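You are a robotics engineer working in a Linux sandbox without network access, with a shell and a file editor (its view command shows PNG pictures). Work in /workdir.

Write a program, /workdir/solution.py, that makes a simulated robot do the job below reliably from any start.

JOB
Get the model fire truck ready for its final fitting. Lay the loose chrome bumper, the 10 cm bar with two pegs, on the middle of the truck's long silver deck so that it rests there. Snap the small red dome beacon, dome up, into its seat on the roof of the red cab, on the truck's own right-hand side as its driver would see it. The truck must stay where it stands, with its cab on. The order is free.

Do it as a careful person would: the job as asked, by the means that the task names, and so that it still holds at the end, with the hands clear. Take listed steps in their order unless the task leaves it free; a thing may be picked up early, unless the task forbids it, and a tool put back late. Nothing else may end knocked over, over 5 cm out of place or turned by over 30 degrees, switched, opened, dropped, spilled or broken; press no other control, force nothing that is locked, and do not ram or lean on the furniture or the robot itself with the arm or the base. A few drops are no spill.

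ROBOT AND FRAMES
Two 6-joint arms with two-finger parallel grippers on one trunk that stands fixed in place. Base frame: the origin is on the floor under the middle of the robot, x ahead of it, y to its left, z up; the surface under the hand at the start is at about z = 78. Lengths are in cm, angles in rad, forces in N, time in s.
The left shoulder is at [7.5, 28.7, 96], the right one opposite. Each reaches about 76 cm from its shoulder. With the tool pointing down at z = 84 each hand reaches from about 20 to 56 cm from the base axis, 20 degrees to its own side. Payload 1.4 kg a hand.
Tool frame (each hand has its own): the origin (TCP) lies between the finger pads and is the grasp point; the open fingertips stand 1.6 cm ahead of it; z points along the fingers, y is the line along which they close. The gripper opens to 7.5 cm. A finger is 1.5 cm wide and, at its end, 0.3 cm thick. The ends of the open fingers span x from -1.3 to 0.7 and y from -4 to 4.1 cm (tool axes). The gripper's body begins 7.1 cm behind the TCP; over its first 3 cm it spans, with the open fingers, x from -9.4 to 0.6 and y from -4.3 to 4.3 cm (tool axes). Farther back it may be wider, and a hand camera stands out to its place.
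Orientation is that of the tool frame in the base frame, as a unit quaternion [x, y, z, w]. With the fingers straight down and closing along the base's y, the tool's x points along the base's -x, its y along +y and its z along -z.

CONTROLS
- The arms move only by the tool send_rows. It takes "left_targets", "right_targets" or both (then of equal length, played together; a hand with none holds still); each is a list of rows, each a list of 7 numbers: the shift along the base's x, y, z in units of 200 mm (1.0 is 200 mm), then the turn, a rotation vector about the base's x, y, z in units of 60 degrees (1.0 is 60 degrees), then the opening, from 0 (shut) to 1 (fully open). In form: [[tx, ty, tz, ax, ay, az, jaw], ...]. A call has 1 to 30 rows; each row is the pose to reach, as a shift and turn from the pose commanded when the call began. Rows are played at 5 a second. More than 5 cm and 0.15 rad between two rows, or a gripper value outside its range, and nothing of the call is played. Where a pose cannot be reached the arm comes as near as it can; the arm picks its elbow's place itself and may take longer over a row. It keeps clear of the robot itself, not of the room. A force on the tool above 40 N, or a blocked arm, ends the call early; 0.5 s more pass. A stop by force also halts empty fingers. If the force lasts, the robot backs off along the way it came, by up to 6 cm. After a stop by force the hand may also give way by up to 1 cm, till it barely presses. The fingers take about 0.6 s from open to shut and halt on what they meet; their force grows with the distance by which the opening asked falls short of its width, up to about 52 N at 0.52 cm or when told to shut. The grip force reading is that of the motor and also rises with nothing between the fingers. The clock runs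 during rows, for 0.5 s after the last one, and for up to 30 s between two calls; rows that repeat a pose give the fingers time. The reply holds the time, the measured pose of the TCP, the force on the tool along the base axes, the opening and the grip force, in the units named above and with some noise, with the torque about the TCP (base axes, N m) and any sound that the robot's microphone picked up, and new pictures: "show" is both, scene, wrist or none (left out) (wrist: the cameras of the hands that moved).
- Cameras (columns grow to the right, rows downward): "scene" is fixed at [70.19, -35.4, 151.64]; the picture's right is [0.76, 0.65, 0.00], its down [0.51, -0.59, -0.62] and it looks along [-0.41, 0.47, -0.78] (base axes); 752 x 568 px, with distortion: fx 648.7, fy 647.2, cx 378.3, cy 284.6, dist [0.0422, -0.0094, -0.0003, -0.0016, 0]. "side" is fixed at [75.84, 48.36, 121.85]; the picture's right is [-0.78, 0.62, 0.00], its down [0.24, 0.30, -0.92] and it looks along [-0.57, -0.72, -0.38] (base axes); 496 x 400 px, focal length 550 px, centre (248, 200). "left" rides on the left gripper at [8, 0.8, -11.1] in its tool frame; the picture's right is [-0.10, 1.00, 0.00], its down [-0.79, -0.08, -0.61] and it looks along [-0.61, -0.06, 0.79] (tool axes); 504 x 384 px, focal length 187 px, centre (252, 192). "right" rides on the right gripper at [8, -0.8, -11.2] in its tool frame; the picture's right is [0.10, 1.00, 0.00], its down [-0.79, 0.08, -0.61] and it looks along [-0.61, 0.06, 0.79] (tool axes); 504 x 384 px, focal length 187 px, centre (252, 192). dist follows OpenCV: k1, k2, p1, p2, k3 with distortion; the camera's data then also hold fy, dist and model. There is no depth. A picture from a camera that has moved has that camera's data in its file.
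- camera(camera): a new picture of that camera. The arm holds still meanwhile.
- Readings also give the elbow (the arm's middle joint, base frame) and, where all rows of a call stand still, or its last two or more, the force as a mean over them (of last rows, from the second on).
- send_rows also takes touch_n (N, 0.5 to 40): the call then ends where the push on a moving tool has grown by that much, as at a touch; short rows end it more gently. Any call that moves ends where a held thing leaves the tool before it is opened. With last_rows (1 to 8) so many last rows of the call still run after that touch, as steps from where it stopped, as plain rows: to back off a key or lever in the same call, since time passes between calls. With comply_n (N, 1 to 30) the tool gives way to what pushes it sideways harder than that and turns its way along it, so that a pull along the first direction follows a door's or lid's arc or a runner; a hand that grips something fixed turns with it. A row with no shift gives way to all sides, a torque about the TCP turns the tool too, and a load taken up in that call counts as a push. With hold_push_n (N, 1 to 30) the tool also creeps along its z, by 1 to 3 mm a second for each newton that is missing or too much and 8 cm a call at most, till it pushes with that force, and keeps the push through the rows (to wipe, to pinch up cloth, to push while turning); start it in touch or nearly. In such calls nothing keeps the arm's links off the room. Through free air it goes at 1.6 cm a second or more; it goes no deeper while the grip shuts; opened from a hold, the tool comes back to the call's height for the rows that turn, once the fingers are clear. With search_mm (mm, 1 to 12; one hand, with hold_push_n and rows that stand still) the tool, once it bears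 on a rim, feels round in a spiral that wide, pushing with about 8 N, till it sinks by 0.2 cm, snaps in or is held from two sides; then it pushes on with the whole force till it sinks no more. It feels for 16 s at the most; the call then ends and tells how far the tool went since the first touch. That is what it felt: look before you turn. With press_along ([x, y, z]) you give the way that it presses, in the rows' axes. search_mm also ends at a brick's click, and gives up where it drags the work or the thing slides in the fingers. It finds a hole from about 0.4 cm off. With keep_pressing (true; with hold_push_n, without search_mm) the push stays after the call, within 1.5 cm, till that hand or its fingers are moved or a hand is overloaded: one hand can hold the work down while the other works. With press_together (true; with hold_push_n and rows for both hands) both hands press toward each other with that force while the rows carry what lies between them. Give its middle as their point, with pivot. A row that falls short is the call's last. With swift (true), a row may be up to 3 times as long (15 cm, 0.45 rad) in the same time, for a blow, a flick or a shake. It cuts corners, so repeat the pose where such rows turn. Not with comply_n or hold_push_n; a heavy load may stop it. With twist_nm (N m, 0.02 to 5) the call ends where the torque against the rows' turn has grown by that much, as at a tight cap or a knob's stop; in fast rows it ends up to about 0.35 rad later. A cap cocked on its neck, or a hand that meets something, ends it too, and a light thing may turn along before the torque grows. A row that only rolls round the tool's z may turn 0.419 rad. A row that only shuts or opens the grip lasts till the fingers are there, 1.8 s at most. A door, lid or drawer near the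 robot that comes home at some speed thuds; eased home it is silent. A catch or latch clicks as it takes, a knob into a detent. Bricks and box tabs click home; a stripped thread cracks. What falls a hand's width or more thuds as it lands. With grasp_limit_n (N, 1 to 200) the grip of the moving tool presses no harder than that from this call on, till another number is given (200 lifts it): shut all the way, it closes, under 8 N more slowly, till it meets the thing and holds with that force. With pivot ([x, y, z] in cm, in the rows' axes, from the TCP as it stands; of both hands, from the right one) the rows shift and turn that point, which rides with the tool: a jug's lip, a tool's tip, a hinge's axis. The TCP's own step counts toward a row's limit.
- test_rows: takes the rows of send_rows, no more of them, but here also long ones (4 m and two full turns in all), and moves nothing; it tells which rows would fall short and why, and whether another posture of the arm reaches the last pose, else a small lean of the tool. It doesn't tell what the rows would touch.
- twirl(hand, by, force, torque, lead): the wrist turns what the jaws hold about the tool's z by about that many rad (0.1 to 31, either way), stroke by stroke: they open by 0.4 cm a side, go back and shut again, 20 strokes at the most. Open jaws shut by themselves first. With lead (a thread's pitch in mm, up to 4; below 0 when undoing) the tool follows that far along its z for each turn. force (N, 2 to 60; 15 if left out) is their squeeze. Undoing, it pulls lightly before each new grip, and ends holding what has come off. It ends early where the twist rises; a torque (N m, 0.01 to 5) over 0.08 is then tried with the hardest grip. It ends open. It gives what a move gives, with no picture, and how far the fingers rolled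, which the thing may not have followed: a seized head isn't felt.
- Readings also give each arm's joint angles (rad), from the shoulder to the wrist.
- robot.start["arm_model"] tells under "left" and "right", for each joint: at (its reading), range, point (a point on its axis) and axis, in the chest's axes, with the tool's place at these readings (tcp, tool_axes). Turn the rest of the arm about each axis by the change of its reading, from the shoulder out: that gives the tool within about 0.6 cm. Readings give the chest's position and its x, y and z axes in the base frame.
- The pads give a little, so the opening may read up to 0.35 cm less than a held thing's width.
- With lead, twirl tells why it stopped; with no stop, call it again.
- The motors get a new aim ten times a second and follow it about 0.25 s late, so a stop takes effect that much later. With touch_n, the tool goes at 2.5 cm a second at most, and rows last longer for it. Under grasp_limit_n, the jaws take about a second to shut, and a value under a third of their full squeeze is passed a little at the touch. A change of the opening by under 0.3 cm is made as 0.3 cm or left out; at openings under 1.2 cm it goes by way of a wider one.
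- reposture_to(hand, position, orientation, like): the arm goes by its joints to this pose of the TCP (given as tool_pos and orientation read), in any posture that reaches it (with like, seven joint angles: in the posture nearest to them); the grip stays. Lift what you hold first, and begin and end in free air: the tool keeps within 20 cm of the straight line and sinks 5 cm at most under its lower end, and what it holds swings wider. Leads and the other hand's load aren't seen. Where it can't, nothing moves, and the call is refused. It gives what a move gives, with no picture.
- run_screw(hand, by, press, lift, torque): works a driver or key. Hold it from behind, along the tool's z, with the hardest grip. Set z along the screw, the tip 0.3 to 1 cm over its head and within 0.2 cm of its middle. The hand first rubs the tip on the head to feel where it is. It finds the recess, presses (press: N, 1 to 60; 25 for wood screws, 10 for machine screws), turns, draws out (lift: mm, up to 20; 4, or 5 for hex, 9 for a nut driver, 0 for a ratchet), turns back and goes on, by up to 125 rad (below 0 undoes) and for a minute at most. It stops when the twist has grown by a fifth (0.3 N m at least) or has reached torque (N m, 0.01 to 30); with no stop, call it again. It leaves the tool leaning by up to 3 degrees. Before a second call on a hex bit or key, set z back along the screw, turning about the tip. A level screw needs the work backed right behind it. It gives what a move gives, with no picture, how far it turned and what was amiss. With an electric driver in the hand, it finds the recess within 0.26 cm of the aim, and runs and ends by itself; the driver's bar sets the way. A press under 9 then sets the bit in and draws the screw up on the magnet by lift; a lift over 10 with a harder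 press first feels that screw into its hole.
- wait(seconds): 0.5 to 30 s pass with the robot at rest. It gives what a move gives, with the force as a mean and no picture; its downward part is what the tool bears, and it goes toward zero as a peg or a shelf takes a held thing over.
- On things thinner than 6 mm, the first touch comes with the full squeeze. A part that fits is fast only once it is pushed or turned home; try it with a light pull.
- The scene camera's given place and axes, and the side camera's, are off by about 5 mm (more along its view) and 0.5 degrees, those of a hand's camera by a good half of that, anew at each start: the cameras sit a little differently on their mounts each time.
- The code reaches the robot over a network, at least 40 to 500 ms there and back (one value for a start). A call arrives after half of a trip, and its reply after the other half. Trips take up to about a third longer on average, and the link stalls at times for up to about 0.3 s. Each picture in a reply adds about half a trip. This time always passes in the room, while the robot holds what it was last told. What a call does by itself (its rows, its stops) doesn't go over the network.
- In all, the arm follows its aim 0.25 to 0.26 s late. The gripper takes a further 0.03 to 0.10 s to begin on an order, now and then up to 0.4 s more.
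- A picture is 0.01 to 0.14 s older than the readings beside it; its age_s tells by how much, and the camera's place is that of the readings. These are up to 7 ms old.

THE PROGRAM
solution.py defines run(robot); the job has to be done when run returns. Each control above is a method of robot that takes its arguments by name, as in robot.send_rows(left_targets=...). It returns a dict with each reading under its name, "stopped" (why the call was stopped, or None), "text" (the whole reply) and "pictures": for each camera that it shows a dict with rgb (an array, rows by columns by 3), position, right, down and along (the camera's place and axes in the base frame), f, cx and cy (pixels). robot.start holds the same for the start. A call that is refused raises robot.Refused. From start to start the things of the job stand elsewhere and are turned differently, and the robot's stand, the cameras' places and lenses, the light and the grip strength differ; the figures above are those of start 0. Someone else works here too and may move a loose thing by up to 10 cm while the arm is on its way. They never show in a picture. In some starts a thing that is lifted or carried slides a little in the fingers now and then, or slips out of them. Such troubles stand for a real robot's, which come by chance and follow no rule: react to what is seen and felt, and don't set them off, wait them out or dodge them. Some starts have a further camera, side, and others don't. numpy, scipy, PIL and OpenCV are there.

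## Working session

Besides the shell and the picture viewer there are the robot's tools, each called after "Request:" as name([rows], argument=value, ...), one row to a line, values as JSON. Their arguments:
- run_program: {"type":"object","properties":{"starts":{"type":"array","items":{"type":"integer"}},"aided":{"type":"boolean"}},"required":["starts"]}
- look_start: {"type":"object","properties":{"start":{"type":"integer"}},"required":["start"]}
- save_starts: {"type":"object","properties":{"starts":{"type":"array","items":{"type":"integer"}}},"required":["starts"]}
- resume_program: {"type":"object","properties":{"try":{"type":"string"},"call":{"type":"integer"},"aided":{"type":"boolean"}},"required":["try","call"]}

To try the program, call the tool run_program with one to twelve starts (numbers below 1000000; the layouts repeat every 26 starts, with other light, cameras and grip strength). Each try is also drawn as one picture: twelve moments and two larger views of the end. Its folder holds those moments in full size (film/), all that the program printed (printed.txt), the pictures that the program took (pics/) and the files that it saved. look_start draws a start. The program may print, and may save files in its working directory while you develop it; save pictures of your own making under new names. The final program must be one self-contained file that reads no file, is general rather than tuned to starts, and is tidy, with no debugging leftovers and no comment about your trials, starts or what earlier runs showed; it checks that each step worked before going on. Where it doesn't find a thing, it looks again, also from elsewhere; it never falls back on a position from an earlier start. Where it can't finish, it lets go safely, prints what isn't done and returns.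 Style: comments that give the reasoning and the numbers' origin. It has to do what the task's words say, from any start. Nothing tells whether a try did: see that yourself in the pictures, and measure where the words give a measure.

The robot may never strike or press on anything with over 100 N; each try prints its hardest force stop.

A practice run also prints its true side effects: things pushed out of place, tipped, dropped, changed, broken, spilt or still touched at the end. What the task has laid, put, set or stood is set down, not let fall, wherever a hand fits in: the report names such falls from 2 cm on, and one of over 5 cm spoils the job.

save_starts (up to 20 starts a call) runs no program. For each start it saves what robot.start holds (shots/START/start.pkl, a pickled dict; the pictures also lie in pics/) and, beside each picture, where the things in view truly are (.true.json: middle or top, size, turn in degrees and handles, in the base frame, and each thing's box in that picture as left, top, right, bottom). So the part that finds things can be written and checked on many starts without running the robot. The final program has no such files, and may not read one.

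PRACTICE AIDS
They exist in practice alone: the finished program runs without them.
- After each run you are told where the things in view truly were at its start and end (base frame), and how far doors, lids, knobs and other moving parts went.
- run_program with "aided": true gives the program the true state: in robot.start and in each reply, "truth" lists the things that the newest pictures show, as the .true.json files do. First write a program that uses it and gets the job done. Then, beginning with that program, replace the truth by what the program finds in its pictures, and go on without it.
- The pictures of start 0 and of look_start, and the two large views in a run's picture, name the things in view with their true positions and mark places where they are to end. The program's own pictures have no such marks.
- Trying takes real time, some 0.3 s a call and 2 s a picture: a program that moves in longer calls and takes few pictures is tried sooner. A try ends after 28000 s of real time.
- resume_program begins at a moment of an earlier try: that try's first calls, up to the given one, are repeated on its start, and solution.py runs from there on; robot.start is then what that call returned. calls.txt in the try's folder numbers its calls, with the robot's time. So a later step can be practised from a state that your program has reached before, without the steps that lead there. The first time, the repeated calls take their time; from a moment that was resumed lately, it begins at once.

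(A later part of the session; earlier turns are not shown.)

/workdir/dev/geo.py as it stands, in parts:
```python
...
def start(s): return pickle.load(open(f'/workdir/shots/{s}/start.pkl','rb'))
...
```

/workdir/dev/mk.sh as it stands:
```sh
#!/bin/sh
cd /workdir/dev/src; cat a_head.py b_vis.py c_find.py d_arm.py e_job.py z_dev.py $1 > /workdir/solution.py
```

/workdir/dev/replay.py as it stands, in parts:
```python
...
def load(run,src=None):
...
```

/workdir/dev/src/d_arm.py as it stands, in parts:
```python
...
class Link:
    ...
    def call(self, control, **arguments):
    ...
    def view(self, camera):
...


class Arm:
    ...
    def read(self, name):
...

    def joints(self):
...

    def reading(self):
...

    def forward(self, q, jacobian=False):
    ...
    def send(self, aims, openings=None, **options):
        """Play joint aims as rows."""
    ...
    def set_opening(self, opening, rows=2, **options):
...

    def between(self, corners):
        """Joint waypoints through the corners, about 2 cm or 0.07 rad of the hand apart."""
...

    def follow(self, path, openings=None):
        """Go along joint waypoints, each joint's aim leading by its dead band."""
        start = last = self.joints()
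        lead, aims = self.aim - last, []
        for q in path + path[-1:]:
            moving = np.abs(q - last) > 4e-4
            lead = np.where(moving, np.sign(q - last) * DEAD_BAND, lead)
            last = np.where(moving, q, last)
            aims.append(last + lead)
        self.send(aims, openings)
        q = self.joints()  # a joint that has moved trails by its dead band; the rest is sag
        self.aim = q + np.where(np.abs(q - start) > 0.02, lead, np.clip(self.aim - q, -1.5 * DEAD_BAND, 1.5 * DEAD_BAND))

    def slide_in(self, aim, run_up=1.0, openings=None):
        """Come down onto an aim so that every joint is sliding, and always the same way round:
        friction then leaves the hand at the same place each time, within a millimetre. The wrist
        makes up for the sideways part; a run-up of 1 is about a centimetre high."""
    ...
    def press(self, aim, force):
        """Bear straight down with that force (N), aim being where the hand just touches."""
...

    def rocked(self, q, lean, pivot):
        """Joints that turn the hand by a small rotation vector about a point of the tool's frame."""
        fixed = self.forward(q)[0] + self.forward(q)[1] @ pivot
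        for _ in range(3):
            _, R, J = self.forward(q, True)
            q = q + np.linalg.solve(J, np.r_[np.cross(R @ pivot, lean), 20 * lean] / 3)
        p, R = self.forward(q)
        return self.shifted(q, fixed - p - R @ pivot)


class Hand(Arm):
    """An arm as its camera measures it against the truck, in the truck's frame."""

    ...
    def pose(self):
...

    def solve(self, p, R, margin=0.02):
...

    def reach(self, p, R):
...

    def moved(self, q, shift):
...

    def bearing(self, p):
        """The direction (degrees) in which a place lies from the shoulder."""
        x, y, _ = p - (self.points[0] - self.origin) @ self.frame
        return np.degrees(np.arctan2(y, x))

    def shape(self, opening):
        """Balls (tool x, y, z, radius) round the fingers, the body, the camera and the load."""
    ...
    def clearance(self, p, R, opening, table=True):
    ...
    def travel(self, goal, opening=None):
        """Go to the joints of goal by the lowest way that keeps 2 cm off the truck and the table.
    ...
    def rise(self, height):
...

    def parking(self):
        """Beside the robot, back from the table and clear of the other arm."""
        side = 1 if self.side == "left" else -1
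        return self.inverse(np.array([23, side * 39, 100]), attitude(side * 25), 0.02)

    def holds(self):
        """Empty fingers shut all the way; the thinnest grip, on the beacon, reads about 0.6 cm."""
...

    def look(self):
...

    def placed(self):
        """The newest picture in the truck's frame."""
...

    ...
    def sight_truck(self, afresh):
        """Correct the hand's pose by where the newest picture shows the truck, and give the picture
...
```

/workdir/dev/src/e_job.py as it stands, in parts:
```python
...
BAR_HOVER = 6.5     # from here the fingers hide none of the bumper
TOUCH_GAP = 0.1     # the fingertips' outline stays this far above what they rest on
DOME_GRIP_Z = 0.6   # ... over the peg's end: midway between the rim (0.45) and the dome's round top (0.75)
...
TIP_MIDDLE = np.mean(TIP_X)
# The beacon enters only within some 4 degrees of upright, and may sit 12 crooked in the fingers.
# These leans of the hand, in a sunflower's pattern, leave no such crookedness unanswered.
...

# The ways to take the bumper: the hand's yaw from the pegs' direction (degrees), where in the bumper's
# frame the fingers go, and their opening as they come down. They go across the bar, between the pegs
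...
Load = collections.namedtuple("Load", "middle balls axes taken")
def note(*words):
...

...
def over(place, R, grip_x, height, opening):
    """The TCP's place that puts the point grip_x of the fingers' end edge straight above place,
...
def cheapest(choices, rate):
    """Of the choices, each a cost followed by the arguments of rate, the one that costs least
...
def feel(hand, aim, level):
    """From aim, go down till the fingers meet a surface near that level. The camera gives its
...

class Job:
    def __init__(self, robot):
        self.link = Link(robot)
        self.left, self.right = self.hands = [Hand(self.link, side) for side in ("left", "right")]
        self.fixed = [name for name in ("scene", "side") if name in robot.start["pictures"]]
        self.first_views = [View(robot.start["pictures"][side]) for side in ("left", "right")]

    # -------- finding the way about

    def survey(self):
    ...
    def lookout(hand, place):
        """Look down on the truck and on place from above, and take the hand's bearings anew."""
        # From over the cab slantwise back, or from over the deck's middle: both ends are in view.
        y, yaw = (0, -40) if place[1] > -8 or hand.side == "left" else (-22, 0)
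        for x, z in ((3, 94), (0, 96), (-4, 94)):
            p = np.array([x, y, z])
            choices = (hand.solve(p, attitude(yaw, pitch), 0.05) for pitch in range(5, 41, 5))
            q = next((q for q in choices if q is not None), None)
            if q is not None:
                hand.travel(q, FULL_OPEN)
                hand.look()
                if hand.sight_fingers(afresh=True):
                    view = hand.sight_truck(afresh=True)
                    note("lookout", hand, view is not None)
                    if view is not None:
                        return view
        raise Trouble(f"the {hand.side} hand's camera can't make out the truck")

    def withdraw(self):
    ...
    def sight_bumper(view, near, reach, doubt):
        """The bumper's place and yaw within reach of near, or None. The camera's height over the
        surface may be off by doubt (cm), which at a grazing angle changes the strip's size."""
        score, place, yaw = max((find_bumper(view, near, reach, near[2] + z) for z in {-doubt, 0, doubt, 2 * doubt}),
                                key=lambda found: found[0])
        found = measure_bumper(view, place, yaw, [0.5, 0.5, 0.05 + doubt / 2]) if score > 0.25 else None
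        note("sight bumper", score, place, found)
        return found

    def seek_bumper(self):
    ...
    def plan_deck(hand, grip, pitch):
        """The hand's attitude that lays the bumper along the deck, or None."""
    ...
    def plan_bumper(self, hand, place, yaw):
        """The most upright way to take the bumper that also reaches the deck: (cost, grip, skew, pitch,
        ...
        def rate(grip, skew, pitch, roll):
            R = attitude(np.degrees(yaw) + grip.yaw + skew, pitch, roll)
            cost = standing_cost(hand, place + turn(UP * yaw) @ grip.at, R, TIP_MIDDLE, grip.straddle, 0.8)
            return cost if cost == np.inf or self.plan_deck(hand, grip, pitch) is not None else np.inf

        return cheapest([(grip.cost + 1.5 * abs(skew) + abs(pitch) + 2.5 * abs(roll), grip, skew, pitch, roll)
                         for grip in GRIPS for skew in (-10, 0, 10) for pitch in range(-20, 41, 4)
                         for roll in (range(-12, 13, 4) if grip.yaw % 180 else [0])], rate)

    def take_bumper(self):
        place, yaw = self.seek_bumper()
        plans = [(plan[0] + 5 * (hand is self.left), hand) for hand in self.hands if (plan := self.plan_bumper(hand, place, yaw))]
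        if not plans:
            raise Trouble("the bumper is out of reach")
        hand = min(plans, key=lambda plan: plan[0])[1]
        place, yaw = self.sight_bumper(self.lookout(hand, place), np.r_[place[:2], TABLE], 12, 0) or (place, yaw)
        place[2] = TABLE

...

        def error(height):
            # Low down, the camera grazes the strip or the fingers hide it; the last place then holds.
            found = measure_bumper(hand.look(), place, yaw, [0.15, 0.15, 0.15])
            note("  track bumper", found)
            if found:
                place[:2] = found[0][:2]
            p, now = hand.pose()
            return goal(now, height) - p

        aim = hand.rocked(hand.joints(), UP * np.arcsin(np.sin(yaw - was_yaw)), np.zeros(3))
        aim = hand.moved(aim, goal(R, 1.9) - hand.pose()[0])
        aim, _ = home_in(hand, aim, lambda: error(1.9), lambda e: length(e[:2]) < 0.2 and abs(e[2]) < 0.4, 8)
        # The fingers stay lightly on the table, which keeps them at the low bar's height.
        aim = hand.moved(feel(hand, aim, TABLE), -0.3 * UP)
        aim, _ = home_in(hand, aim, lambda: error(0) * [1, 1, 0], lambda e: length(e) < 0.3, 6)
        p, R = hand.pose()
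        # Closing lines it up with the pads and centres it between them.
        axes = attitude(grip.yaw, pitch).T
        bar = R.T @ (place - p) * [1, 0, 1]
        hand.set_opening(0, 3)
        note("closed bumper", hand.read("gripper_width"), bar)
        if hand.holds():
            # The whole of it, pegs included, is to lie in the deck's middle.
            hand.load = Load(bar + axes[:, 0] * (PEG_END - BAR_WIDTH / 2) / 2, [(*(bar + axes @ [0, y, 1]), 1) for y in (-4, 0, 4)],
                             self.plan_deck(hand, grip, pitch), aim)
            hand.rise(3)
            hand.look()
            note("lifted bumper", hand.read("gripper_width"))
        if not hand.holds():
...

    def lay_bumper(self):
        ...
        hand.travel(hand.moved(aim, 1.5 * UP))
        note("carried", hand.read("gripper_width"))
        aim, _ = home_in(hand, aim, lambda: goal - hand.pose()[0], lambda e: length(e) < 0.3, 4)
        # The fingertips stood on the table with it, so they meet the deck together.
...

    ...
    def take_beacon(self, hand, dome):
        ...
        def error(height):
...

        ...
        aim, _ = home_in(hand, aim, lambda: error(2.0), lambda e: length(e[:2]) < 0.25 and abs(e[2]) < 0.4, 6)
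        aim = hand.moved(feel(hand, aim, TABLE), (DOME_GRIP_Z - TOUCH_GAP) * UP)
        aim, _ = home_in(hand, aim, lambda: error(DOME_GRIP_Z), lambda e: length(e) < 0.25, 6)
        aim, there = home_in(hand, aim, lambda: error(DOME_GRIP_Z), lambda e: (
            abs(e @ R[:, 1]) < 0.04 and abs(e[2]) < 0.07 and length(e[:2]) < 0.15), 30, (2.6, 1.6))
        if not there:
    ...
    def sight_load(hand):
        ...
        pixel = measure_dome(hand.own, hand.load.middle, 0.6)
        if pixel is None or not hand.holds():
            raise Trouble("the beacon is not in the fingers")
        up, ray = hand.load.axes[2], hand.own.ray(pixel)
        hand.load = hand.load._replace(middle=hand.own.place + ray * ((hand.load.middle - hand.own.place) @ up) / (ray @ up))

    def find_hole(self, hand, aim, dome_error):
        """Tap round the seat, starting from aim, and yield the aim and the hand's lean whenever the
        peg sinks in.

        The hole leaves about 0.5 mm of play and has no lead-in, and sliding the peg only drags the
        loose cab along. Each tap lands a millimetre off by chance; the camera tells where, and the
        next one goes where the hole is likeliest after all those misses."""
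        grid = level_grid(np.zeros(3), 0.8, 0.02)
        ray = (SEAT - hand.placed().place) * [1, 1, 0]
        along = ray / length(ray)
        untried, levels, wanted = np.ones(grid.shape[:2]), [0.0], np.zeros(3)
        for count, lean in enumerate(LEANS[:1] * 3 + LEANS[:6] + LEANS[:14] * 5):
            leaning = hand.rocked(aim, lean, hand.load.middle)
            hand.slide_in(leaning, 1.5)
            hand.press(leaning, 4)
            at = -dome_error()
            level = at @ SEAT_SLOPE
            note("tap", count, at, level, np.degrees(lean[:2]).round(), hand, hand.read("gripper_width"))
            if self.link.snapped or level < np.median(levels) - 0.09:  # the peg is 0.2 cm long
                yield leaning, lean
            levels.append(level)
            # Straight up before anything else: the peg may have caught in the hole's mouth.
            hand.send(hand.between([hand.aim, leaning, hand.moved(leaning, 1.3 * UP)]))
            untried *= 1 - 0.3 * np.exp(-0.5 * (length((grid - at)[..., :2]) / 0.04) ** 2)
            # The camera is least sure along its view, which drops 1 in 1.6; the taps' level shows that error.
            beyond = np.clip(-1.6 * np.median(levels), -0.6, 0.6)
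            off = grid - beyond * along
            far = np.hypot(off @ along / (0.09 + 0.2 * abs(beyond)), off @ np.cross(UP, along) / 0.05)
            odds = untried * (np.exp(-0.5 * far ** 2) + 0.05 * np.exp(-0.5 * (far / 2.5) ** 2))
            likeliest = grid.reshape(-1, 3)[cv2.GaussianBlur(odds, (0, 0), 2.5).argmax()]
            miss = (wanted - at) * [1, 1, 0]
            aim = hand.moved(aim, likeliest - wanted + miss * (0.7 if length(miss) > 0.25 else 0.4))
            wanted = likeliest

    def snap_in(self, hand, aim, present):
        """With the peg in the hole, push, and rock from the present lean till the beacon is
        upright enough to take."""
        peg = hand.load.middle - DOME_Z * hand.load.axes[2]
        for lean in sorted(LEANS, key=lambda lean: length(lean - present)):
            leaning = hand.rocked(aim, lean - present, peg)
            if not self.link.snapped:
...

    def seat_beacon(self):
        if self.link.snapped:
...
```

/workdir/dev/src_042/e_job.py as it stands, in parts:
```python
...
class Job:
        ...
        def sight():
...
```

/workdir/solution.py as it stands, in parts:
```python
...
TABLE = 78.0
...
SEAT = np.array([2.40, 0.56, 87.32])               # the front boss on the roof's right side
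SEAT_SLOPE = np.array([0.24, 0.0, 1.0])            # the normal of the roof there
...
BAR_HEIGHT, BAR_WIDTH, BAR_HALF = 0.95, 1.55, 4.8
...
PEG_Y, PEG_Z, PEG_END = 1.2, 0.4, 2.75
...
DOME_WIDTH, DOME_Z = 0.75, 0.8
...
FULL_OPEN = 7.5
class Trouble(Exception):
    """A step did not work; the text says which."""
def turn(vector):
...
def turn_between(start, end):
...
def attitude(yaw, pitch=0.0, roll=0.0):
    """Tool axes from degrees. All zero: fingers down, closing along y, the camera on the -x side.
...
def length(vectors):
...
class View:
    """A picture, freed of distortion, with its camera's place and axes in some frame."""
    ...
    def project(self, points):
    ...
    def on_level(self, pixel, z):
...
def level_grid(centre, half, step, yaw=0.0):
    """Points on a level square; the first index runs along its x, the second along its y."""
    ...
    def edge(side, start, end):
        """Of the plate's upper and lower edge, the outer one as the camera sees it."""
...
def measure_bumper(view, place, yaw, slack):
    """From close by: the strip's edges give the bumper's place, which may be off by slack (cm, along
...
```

```bash
cd /workdir/dev; cat > l7.py <<'E'
import re,sys
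for r in sys.argv[2:]:
    out=[]
    for l in open('/workdir/runs/'+r.replace('_','_start')+'/notes.txt'):
        m=re.search(r'tap (\d+) \[([^]]*)\] (\S+) \[([^]]*)\].*be\[([^]]*)\] t(\d+)',l)
        if m: out.append('%s/%s%s'%(m[3].replace('0.','.'),m[6],'*' if float(m[5].split()[2])<87.85 else ''))
        m=re.search(r'rock .*be\[([^]]*)\] t(\d+)',l)
        if m: out.append('r'+m[2]+('*' if float(m[1].split()[2])<87.85 else ''))
    print(r,' '.join(out[:int(sys.argv[1])]))
E
python3 l7.py 150 064_110 064_117 064_121 064_116 061_108 061_114 061_112
```

```text
064_110 .10/18 .09/18 .08/18 .09/18 .08/16 .09/22 .16/15 .11/19 .10/21 .11/18 .12/16 .11/21 .14/15 .12/18 .13/22 .15/11 .12/23 .12/17 .14/15 .06/25 .10/10 .08/22 .10/22 .08/17 .10/15 .10/21 .15/15 .13/18 .12/21 .10/11 .12/23 .11/18 .12/14 .12/25 .12/11 .09/21 .10/23 .12/17 .11/15 .13/21 .18/15 .14/18 .08/22 .11/11 .02/23 .11/18 .13/14 .09/25 .12/11 .11/21 .14/23 .13/18 .12/16 .15/21 .13/16 .14/18 .09/23 .13/12 .09/23 .13/19 .11/15 .08/26 .12/12 .08/22 .12/24 .15/18 .10/16 .12/22 .15/16 .12/19 .15/23 .14/13 .10/24 .15/20 .16/15 .09/27 .15/13 .05/23 .10/24 .14/19 .11/19 .10/19 .12/19 .13/17 .13/23 .12/17 .12/19 .14/24 .12/20 .13/18 .17/23 .14/18 .14/20 .16/25 .16/14 .11/26 .17/22 .14/17 .09/29 .15/15 .11/24 .13/27 .12/21 .11/19 .15/25 .13/19 .11/21 .11/26 .14/15 .11/27 .11/23 .15/18 .15/30 .16/16 .06/26 .13/29 .16/23 .11/21 .15/27 .17/22 .05/23 .16/28 .19/18 .09/29 .14/25 .13/20 .12/32 .17/19 .13/28 .09/31 .15/25 .14/23 .09/29 .14/24 .11/25 .14/31 .19/20 .13/32 .18/28 .13/23 .09/36 .14/22 .10/30 .11/34 .12/28 .13/26 .11/32 .15/27 .13/28 .15/34
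064_117 -.04/5 -.08/5 -.04/5 -.06/5 -.06/7 -.05/3 -.07/8 -.03/8 -.02/3 -.06/6 -.07/8 -.02/4 -.07/9 -.04/9 .01/3 -.05/12 .02/6 -.04/8 -.08/13 .06/1 -.06/13 -.01/10* -.01/6 -.06/6 -.03/9* .02/4 -.05/9* -.03/9 -.01/3 -.09/12 .00/6 -.08/8 -.07/13* .05/1 -.05/13 .04/10* .01/6 -.10/6 -.04/9 .03/4 -.08/9 -.02/9 .01/3 -.09/12 -.01/6 -.06/8 -.05/13 .06/1 -.06/13 -.03/10* -.00/6 -.04/7* -.04/9 -.01/4* -.09/9 -.03/9 -.17/3*
064_121 -.11/9 r9 r10 r6 r12 r8 r9 r14 r3 r13 r11 r5 r16 r7 r12 r16 r2 r17 r12 r9 r20 r6 r16* r16* r4* r19 r12* r13* r21 -.10/7* -.09/7* -.10/7 -.04/9* -.05/3* -.11/10 -.04/8* -.04/5* -.10/7 -.06/9 -.09/3 -.14/10 -.07/8* -.04/5 -.10/13 -.09/4 -.05/10* -.05/12 .02/2 -.09/14* -.02/9 -.02/8* -.08/6 -.10/9 -.26/3*
064_116 .02/3 -.02/3 .01/3 .02/4 .03/6 .03/1 -.01/7* .01/6 .05/4* .04/4 .01/7 -.02/1 .02/8 -.01/7 .02/4 -.14/11* r11* r13* r7* r12* r8* r15* r5*
061_108 .07/2 .02/2 .07/1 .08/3 .04/2 .11/5 .01/5 .05/4 .08/6 .04/6 .09/6 .01/7 .05/6 .10/8 .04/8 .07/8 .09/8 .08/9 .10/9 .08/0 .08/3 .11/3 .02/4 .11/5 -.17/4*
061_114 .06/4 .09/4* .05/4 .05/5 .09/6 .07/2 .09/9 .05/5 .01/6 .10/9* .13/2* .04/10 .08/9 .10/5 .03/12 .12/6 .04/9 .07/12 -.04/4*
061_112 .14/7 .09/8 .08/8 .10/9* .10/10 -.05/5*
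```

```bash
cd /workdir/dev; cp -r src src_066; python3 - <<'E'
import re
p='src/d_arm.py'; s=open(p).read()
s=s.replace('''        self.send(aims, openings)
        q = self.joints()  # a joint that has moved trails by its dead band; the rest is sag
''','''        self.send(aims, openings)
        if self.astray():  # it may only be late
            self.link.call("wait", seconds=2)
            if self.astray():
                raise Trouble(f"the {self.side} arm doesn't get to where it was sent")
        q = self.joints()  # a joint that has moved trails by its dead band; the rest is sag
''')
s=s.replace('''    def follow(self, path, openings=None):''','''    def astray(self):
        """Friction and sag leave the hand up to 1.5 cm from its aim, but not 2.5."""
        return length(self.forward(self.aim)[0] - self.reading()[0]) > 2.5

    def follow(self, path, openings=None):''')
s=s.replace('''    def bearing(self, p):''','''    def leant(self, q, lean, pivot):
        return self.rocked(q, self.frame @ lean, pivot)

    def bearing(self, p):''')
s=s.replace('''    def parking(self):''','''    def draw_out(self):
        """Shift the load away from the truck, should it reach in under the deck's edge."""
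        p, R = self.pose()
        if self.clearance(p, R, 0, table=False) < 1:
            shifts = [2.5 * turn(UP * angle)[0] for angle in np.arange(8) * np.pi / 4]
            shift = max(shifts, key=lambda shift: self.clearance(p + shift, R, 0, table=False))
            self.follow([self.moved(self.joints(), shift * part) for part in (0.5, 1)])

    def parking(self):''')
open(p,'w').write(s)

p='src/e_job.py'; s=open(p).read()
a=s.index('# The beacon enters only within some 4 degrees'); b=s.index('# The ways to take the bumper')
s=s[:a]+'''# The beacon snaps in only within some 3 degrees of upright, and may sit crooked in the fingers: by up
# to 20 degrees about their closing line, less the other way. This honeycomb covers all of that.
TILTS = 5 * np.array([(ahead + aside % 2 / 2, 0.87 * aside) for aside in range(-2, 3) for ahead in range(-4, 5)])

'''+s[b:]
s=s.replace('''            choices = (hand.solve(p, attitude(yaw, pitch), 0.05) for pitch in range(5, 41, 5))
            q = next((q for q in choices if q is not None), None)
            if q is not None:
                hand.travel(q, FULL_OPEN)
                hand.look()
''','''            choices = (hand.solve(p, attitude(yaw, pitch), 0.12) for pitch in range(5, 41, 5))
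            q = next((q for q in choices if q is not None and q[2] > 0.7), None)
            if q is not None:
                hand.travel(q, FULL_OPEN)
                hand.mount = np.eye(3), np.zeros(3)
                hand.look()
''')
# bumper
s=s.replace('''        found = measure_bumper(view, place, yaw, [0.5, 0.5, 0.05 + doubt / 2]) if score > 0.25 else None
        note("sight bumper", score, place, found)
        return found
''','''        found = measure_bumper(view, place, yaw, [0.5, 0.5, 0.05 + doubt / 2]) if score > 0.25 else None
        note("sight bumper", score, place, found)
        return found and (view.on_level(view.project(found[0] + BAR_HEIGHT * UP), near[2] + BAR_HEIGHT) - BAR_HEIGHT * UP, found[1])
''')
a=s.index('    def take_bumper(self):'); b=s.index('        def error(height):\n            # Low down')
s=s[:a]+'''    def hover_over_bumper(self, hand, goal, opening, place, yaw):
        """Take the hand above the joints of goal, see that the bumper is still at place, and correct
        the hand's pose by it. Gleams or the truck may hide the strip from one point of view."""
        ahead = hand.true(*hand.forward(goal))[1][:, 0] * [-1, -1, 0]
        for shift in (0 * UP, 4 * ahead, 4 * UP):
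            hand.travel(hand.moved(goal, BAR_HOVER * UP + shift), opening)
            found = self.sight_bumper(hand.look(), place, 12, 0.5)
            if found:
                if length(found[0] - place) > 2.5 or np.cos(found[1] - yaw) < np.cos(0.15):
                    raise Trouble("the bumper has been moved")
                hand.offset = hand.offset + place - found[0]
                hand.twist = turn(UP * (yaw - found[1])) @ hand.twist
                return
        raise Trouble("the bumper is not where it was")

    def take_bumper(self):
        place, yaw = self.seek_bumper()
        plans = [(plan[0] + 5 * (hand is self.left), hand) for hand in self.hands if (plan := self.plan_bumper(hand, place, yaw))]
        if not plans:
            raise Trouble("the bumper is out of reach")
        hand = min(plans, key=lambda plan: plan[0])[1]
        place, yaw = self.sight_bumper(self.lookout(hand, place), place, 12, 0) or (place, yaw)
        plan = self.plan_bumper(hand, place, yaw)
        note("plan", hand.side, plan)
        if plan is None:
            raise Trouble("the bumper is out of reach")
        _, grip, skew, pitch, roll = plan
        self.tried.append((hand, grip.yaw, place.copy()))

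        def goal(R, height):
            return over(place + turn(UP * yaw) @ grip.at, R, TIP_MIDDLE, height, grip.straddle)

        R = attitude(np.degrees(yaw) + grip.yaw + skew, pitch, roll)
        self.hover_over_bumper(hand, hand.reach(goal(R, 0), R), grip.straddle, place, yaw)

'''+s[b:]
s=s.replace('''        aim = hand.rocked(hand.joints(), UP * np.arcsin(np.sin(yaw - was_yaw)), np.zeros(3))
        aim = hand.moved(aim, goal(R, 1.9) - hand.pose()[0])
''','''        aim = hand.leant(hand.joints(), UP * turn_between(hand.pose()[1], R)[2], np.zeros(3))
        aim = hand.moved(aim, goal(R, 1.9) - hand.pose()[0])
''')
s=s.replace('''            hand.load = Load(bar + axes[:, 0] * (PEG_END - BAR_WIDTH / 2) / 2, [(*(bar + axes @ [0, y, 1]), 1) for y in (-4, 0, 4)],
                             self.plan_deck(hand, grip, pitch), aim)
            hand.rise(3)
''','''            balls = [(*(bar + axes @ ball), 1) for ball in ((0, -4, 1), (0, 0, 1), (0, 4, 1), (1.8, -1, 1), (1.8, 1, 1))]
            hand.load = Load(bar + axes[:, 0] * (PEG_END - BAR_WIDTH / 2) / 2, balls, self.plan_deck(hand, grip, pitch), aim)
            hand.rise(1)
            hand.draw_out()
''')
s=s.replace('''            return cost if cost == np.inf or self.plan_deck(hand, grip, pitch) is not None else np.inf

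        return cheapest([(grip.cost + 1.5''','''            return cost if cost == np.inf or self.plan_deck(hand, grip, pitch) is not None else np.inf

        # What has failed with the bumper at this place is likely to fail again.
        failed = [grip_yaw for by, grip_yaw, at in self.tried if by is hand and length(at - place) < 1]
        return cheapest([(grip.cost + 20 * failed.count(grip.yaw) + 1.5''')
s=s.replace('''        self.first_views = [View(robot.start["pictures"][side]) for side in ("left", "right")]
''','''        self.first_views = [View(robot.start["pictures"][side]) for side in ("left", "right")]
        self.tried = []  # each grip on the bumper so far: the hand, its yaw and the bumper's place
''')
s=s.replace('''        note("carried", hand.read("gripper_width"))
''','''        hand.look()
        note("carried", hand.read("gripper_width"), hand)
        note("over deck", hand.sight_truck(afresh=False) is not None, hand)
''')
# beacon
s=s.replace('''        aim = hand.moved(feel(hand, aim, TABLE), (DOME_GRIP_Z - TOUCH_GAP) * UP)
''','''        aim = hand.moved(feel(hand, aim, TABLE), (DOME_GRIP_Z - TOUCH_GAP) * UP)
        hand.look()
        note("pressed")
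''')
s=s.replace('''        if pixel is None or not hand.holds():
            raise Trouble("the beacon is not in the fingers")
        up, ray = hand.load.axes[2], hand.own.ray(pixel)
        hand.load = hand.load._replace(middle=hand.own.place + ray * ((hand.load.middle - hand.own.place) @ up) / (ray @ up))
''','''        if pixel is not None:
            up, ray = hand.load.axes[2], hand.own.ray(pixel)
            hand.load = hand.load._replace(middle=hand.own.place + ray * ((hand.load.middle - hand.own.place) @ up) / (ray @ up))
''')
a=s.index('    def find_hole(self'); b=s.index('    def seat_beacon(self):')
s=s[:a]+'''    def find_hole(self, hand, aim, dome_error):
        """Tap round the seat, starting from aim. Whenever the peg sinks in, yield the hand's aim and
        the further leans that may set the beacon upright, the likeliest first.

        The hole leaves about 0.5 mm of play and has no lead-in, and sliding the peg only drags the
        loose cab along. Each tap lands a millimetre off by chance, and the camera tells where."""
        search = Search(SEAT - hand.placed().place, lambda lean: hand.leant(aim, lean, hand.load.middle)[2] > 0.5)
        wanted, lean = np.zeros(3), np.zeros(3)
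        for count in range(150):
            leaning = hand.leant(aim, lean, hand.load.middle)
            hand.slide_in(leaning, 1.5)
            hand.press(leaning, 4)
            at = -dome_error()
            note("tap", count, at, at @ SEAT_SLOPE, np.degrees(lean[:2]).round(), hand, hand.read("gripper_width"))
            if self.link.snapped or search.sunk(at):
                yield leaning, search.rockings(lean)
            # Straight up before anything else: the peg may have caught in the hole's mouth.
            hand.send(hand.between([hand.aim, leaning, hand.moved(leaning, 1.3 * UP)]))
            miss = (wanted - at) * [1, 1, 0]
            likeliest, lean = search.after_miss(at, lean)
            aim = hand.moved(aim, likeliest - wanted + miss * (0.7 if length(miss) > 0.25 else 0.4))
            wanted = likeliest

    def snap_in(self, hand, aim, leans):
        """With the peg in the hole, push, and rock till the beacon is upright enough to take."""
        peg = hand.load.middle - DOME_Z * hand.load.axes[2]
        for lean in leans:
            leaning = hand.leant(aim, lean, peg)
            if not self.link.snapped:
                hand.press(leaning, 9)
                hand.look()
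                note("rock", np.degrees(lean[:2]).round(), hand, self.link.snapped)
            if self.link.snapped:
                # A strained grip can lever it out again unless the push lasts till the fingers are off.
                hand.set_opening(2.0)
                hand.look()
                note("opened", hand, self.link.snapped)
                if self.link.snapped:
                    hand.load = None
                    hand.press(leaning, 0)
                    return True
                hand.set_opening(0)
        return False

'''+s[b:]
s=s.replace('''            hand.look()
            if not hand.holds():
                raise Trouble("the beacon is not in the fingers")
            if hand.sight_truck(afresh=False) is None:
                raise Trouble("the roof can't be made out")
            p, now = hand.pose()
            return target + height * UP - (p + now @ hand.load.middle)
''','''            for _ in range(3):
                hand.look()
                if not hand.holds():
                    raise Trouble("the beacon is not in the fingers")
                if hand.sight_truck(afresh=False) is not None:
                    p, now = hand.pose()
                    return target + height * UP - (p + now @ hand.load.middle)
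            raise Trouble("the roof can't be made out")
''')
s=s.replace('''class Job:
''','''class Search:
    """The odds of where the seat's hole lies, as the camera sees it, and of how crooked the beacon
    sits in the fingers. Places are the dome's, counted from where it should be over the seat."""

    def __init__(self, sight, reachable):
        self.along = sight * [1, 1, 0] / length(sight[:2])
        self.across = np.cross(UP, self.along)
        leans = -np.radians(TILTS) @ [self.across, self.along]  # each sets one tilt upright
        possible = [not lean.any() or reachable(lean) for lean in leans]
        self.tilts, self.leans = TILTS[possible], leans[possible]
        self.grid = level_grid(np.zeros(3), 0.8, 0.02)
        self.untried = np.ones((len(self.leans), *self.grid.shape[:2]))
        self.levels = [0.0]

    def sunk(self, at):
        """Whether a tap ended deeper than the others by about half of the peg's 0.2 cm."""
        return at @ SEAT_SLOPE < np.median(self.levels) - 0.1

    def tilt_odds(self):
        """Fingers that are too low, as the taps' level shows, clip the rim and tilt it backward."""
        likeliest = np.clip(60 * (np.median(self.levels) - 0.05), -9, 0), 0
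        return 1 / (1 + length((self.tilts - likeliest) / (6, 2.5)) ** 2)

    def rockings(self, lean):
        """The peg enters from up to 12 degrees off."""
        off = length(self.leans - lean)
        odds = self.tilt_odds() * np.exp(-0.5 * (off / 0.12) ** 2) * np.where(off == 0, 9, 1)
        return [self.leans[k] - lean for k in np.argsort(-odds) if off[k] < 0.21]

    def after_miss(self, at, lean):
        """Take in a tap that missed, and give the place and the lean for the next."""
        self.levels.append(at @ SEAT_SLOPE)
        tilts = (lean - self.leans)[:, None, None]
        pegs = at - DOME_Z * np.cross(tilts, UP)
        self.untried *= 1 - 0.5 * np.exp(-0.5 * (np.hypot(length(tilts) / 0.09, length((self.grid - pegs)[..., :2]) / 0.045)) ** 2)
        # The camera is least sure along its view, which drops 1 in 1.6; the taps' level shows that error.
        beyond = np.clip(-1.6 * np.median(self.levels), -0.6, 0.6)
        off = self.grid - beyond * self.along
        far = np.hypot(off @ self.along / (0.09 + 0.2 * abs(beyond)), off @ self.across / 0.06)
        odds = self.untried * (np.exp(-0.5 * far ** 2) + 0.03 * np.exp(-0.5 * (far / 2.5) ** 2))
        odds = np.array([cv2.GaussianBlur(places, (0, 0), 2.5) for places in odds])
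        # A new lean spoils the next tap's aim, so it has to be worth that.
        odds *= self.tilt_odds()[:, None, None] * np.where(length(tilts) == 0, 1.5, 1)
        k, *cell = np.unravel_index(odds.argmax(), odds.shape)
        return self.grid[tuple(cell)], self.leans[k]


class Job:
''')
open(p,'w').write(s)
E
./mk.sh; cat > s1.py <<'E'
import sys,types,numpy as np
m=types.ModuleType('m'); exec(open('/workdir/solution.py').read(),m.__dict__)
UP=m.UP; rng=np.random.default_rng(0)
def trial(f,s,lev):
    S=m.Search(np.array([1.,0,0]),lambda l:True)
    tau=np.radians(f*S.across+s*S.along)
    hole=np.array([-1.6*lev+rng.normal()*0.1,rng.normal()*0.06,0])
    want=np.zeros(3); lean=np.zeros(3); bias=rng.normal(size=3)*0.08; last=lean
    for n in range(1,151):
        if (lean!=last).any(): bias=bias+rng.normal(size=3)*0.06
        last=lean
        true=want+bias+rng.normal(size=3)*0.055; t=tau+lean
        peg=true-0.8*np.cross(t,UP)
        if np.linalg.norm((peg-hole)[:2])<0.055 and rng.random()<np.exp(-0.5*(np.linalg.norm(t)/0.12)**2): return n
        at=true+rng.normal(size=3)*0.025; at[2]=lev-0.24*at[0]+rng.normal()*0.03
        miss=(want-at)*[1,1,0]; want,lean=S.after_miss(at,lean); bias=bias+miss*0.4
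    return 999
for f,s,lev in ((0,0,.08),(-4,1,.03),(-7,1,-.05),(-13,-1,-.05),(-8,0,.1),(17,-6,.12),(10,0,.1)):
    r=np.array([trial(f,s,lev) for _ in range(24)]); print(f,s,np.percentile(r,(25,50,75,90)),(r==999).mean())
E
time python3 s1.py
```

```text
0 0 [ 3.75  6.   12.5  85.9 ] 0.08333333333333333
-4 1 [ 3.   6.5 10.5 17.1] 0.0
-7 1 [ 3.75  7.5  11.25 26.9 ] 0.08333333333333333
-13 -1 [ 6.75 15.   21.   58.3 ] 0.0
-8 0 [ 8.5 15.5 37.5 70. ] 0.08333333333333333
17 -6 [ 74.5  92.  360.  999. ] 0.25
10 0 [24.75 35.   43.25 58.6 ] 0.0
real	2m57.790s
user	2m28.823s
sys	0m28.866s
```

```bash
cd /workdir/dev; sed -i 's/self.grid = level_grid(np.zeros(3), 0.8, 0.02)/self.grid = level_grid(np.zeros(3), 0.72, 0.03)/; s/cv2.GaussianBlur(places, (0, 0), 2.5)/cv2.GaussianBlur(places, (0, 0), 1.7)/; s/for count in range(150):/for count in range(300):/' src/e_job.py; ./mk.sh; cat > s1.py <<'E'
import sys,types,numpy as np,cv2
cv2.setNumThreads(1)
src=open('/workdir/solution.py').read()
for a,b in zip(sys.argv[1::2],sys.argv[2::2]):
    assert a in src,a
    src=src.replace(a,b)
m=types.ModuleType('m'); exec(src,m.__dict__)
UP=m.UP
def trial(f,s,lev,seed):
    rng=np.random.default_rng(seed)
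    S=m.Search(np.array([1.,0,0]),lambda l:True)
    tau=np.radians(f*S.across+s*S.along)
    hole=np.array([-1.6*lev+rng.normal()*0.09,rng.normal()*0.06,0])
    want=np.zeros(3); lean=np.zeros(3); bias=rng.normal(size=3)*0.08; last=lean
    for n in range(1,301):
        if (lean!=last).any(): bias=bias+rng.normal(size=3)*0.06
        last=lean
        true=want+bias+rng.normal(size=3)*0.055; t=tau+lean
        peg=true-0.8*np.cross(t,UP)
        if np.linalg.norm((peg-hole)[:2])<0.055 and rng.random()<np.exp(-0.5*(np.linalg.norm(t)/0.12)**2): return n
        at=true+rng.normal(size=3)*0.025; at[2]=lev-0.24*at[0]+rng.normal()*0.03
        miss=(want-at)*[1,1,0]; want,lean=S.after_miss(at,lean); bias=bias+miss*0.4
    return 999
print(sys.argv[1:])
for f,s,lev in ((0,0,.08),(-7,1,-.05),(-13,-1,-.05),(-8,0,.1),(17,-6,.12),(15,0,.1)):
    r=np.array([trial(f,s,lev,k) for k in range(50)]); print(f,s,np.percentile(r,(50,75,90)).round(),'>100: %.2f >300: %.2f'%((r>100).mean(),(r==999).mean()))
E
export OMP_NUM_THREADS=1; (python3 s1.py > a.txt &  python3 s1.py "/ (6, 2.5)) ** 2)" "/ (7, 3)) ** 2) ** 1.5" "(0.09 + 0.2 * abs(beyond)), off @ self.across / 0.06" "(0.11 + 0.2 * abs(beyond)), off @ self.across / 0.08" > b.txt; wait); cat a.txt b.txt
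```

```text
[]
0 0 [ 6. 11. 23.] >100: 0.02 >300: 0.02
-7 1 [ 6. 13. 19.] >100: 0.02 >300: 0.00
-13 -1 [16. 24. 47.] >100: 0.02 >300: 0.00
-8 0 [21. 35. 64.] >100: 0.08 >300: 0.04
17 -6 [108. 170. 248.] >100: 0.58 >300: 0.04
15 0 [ 44.  75. 118.] >100: 0.12 >300: 0.02
['/ (6, 2.5)) ** 2)', '/ (7, 3)) ** 2) ** 1.5', '(0.09 + 0.2 * abs(beyond)), off @ self.across / 0.06', '(0.11 + 0.2 * abs(beyond)), off @ self.across / 0.08']
0 0 [ 6. 13. 25.] >100: 0.00 >300: 0.00
-7 1 [ 7. 12. 30.] >100: 0.04 >300: 0.02
-13 -1 [22. 30. 38.] >100: 0.02 >300: 0.00
-8 0 [24. 37. 65.] >100: 0.06 >300: 0.00
17 -6 [144. 224. 999.] >100: 0.70 >300: 0.14
15 0 [ 70. 105. 149.] >100: 0.28 >300: 0.02
```

```bash
cd /workdir/dev; sed -i 's|(0.09 + 0.2 \* abs(beyond)), off @ self.across / 0.06|(0.1 + 0.2 * abs(beyond)), off @ self.across / 0.07|' src/e_job.py; ./mk.sh; python3 -c "import ast;ast.parse(open('/workdir/solution.py').read())"
```

```text
(no output)
```

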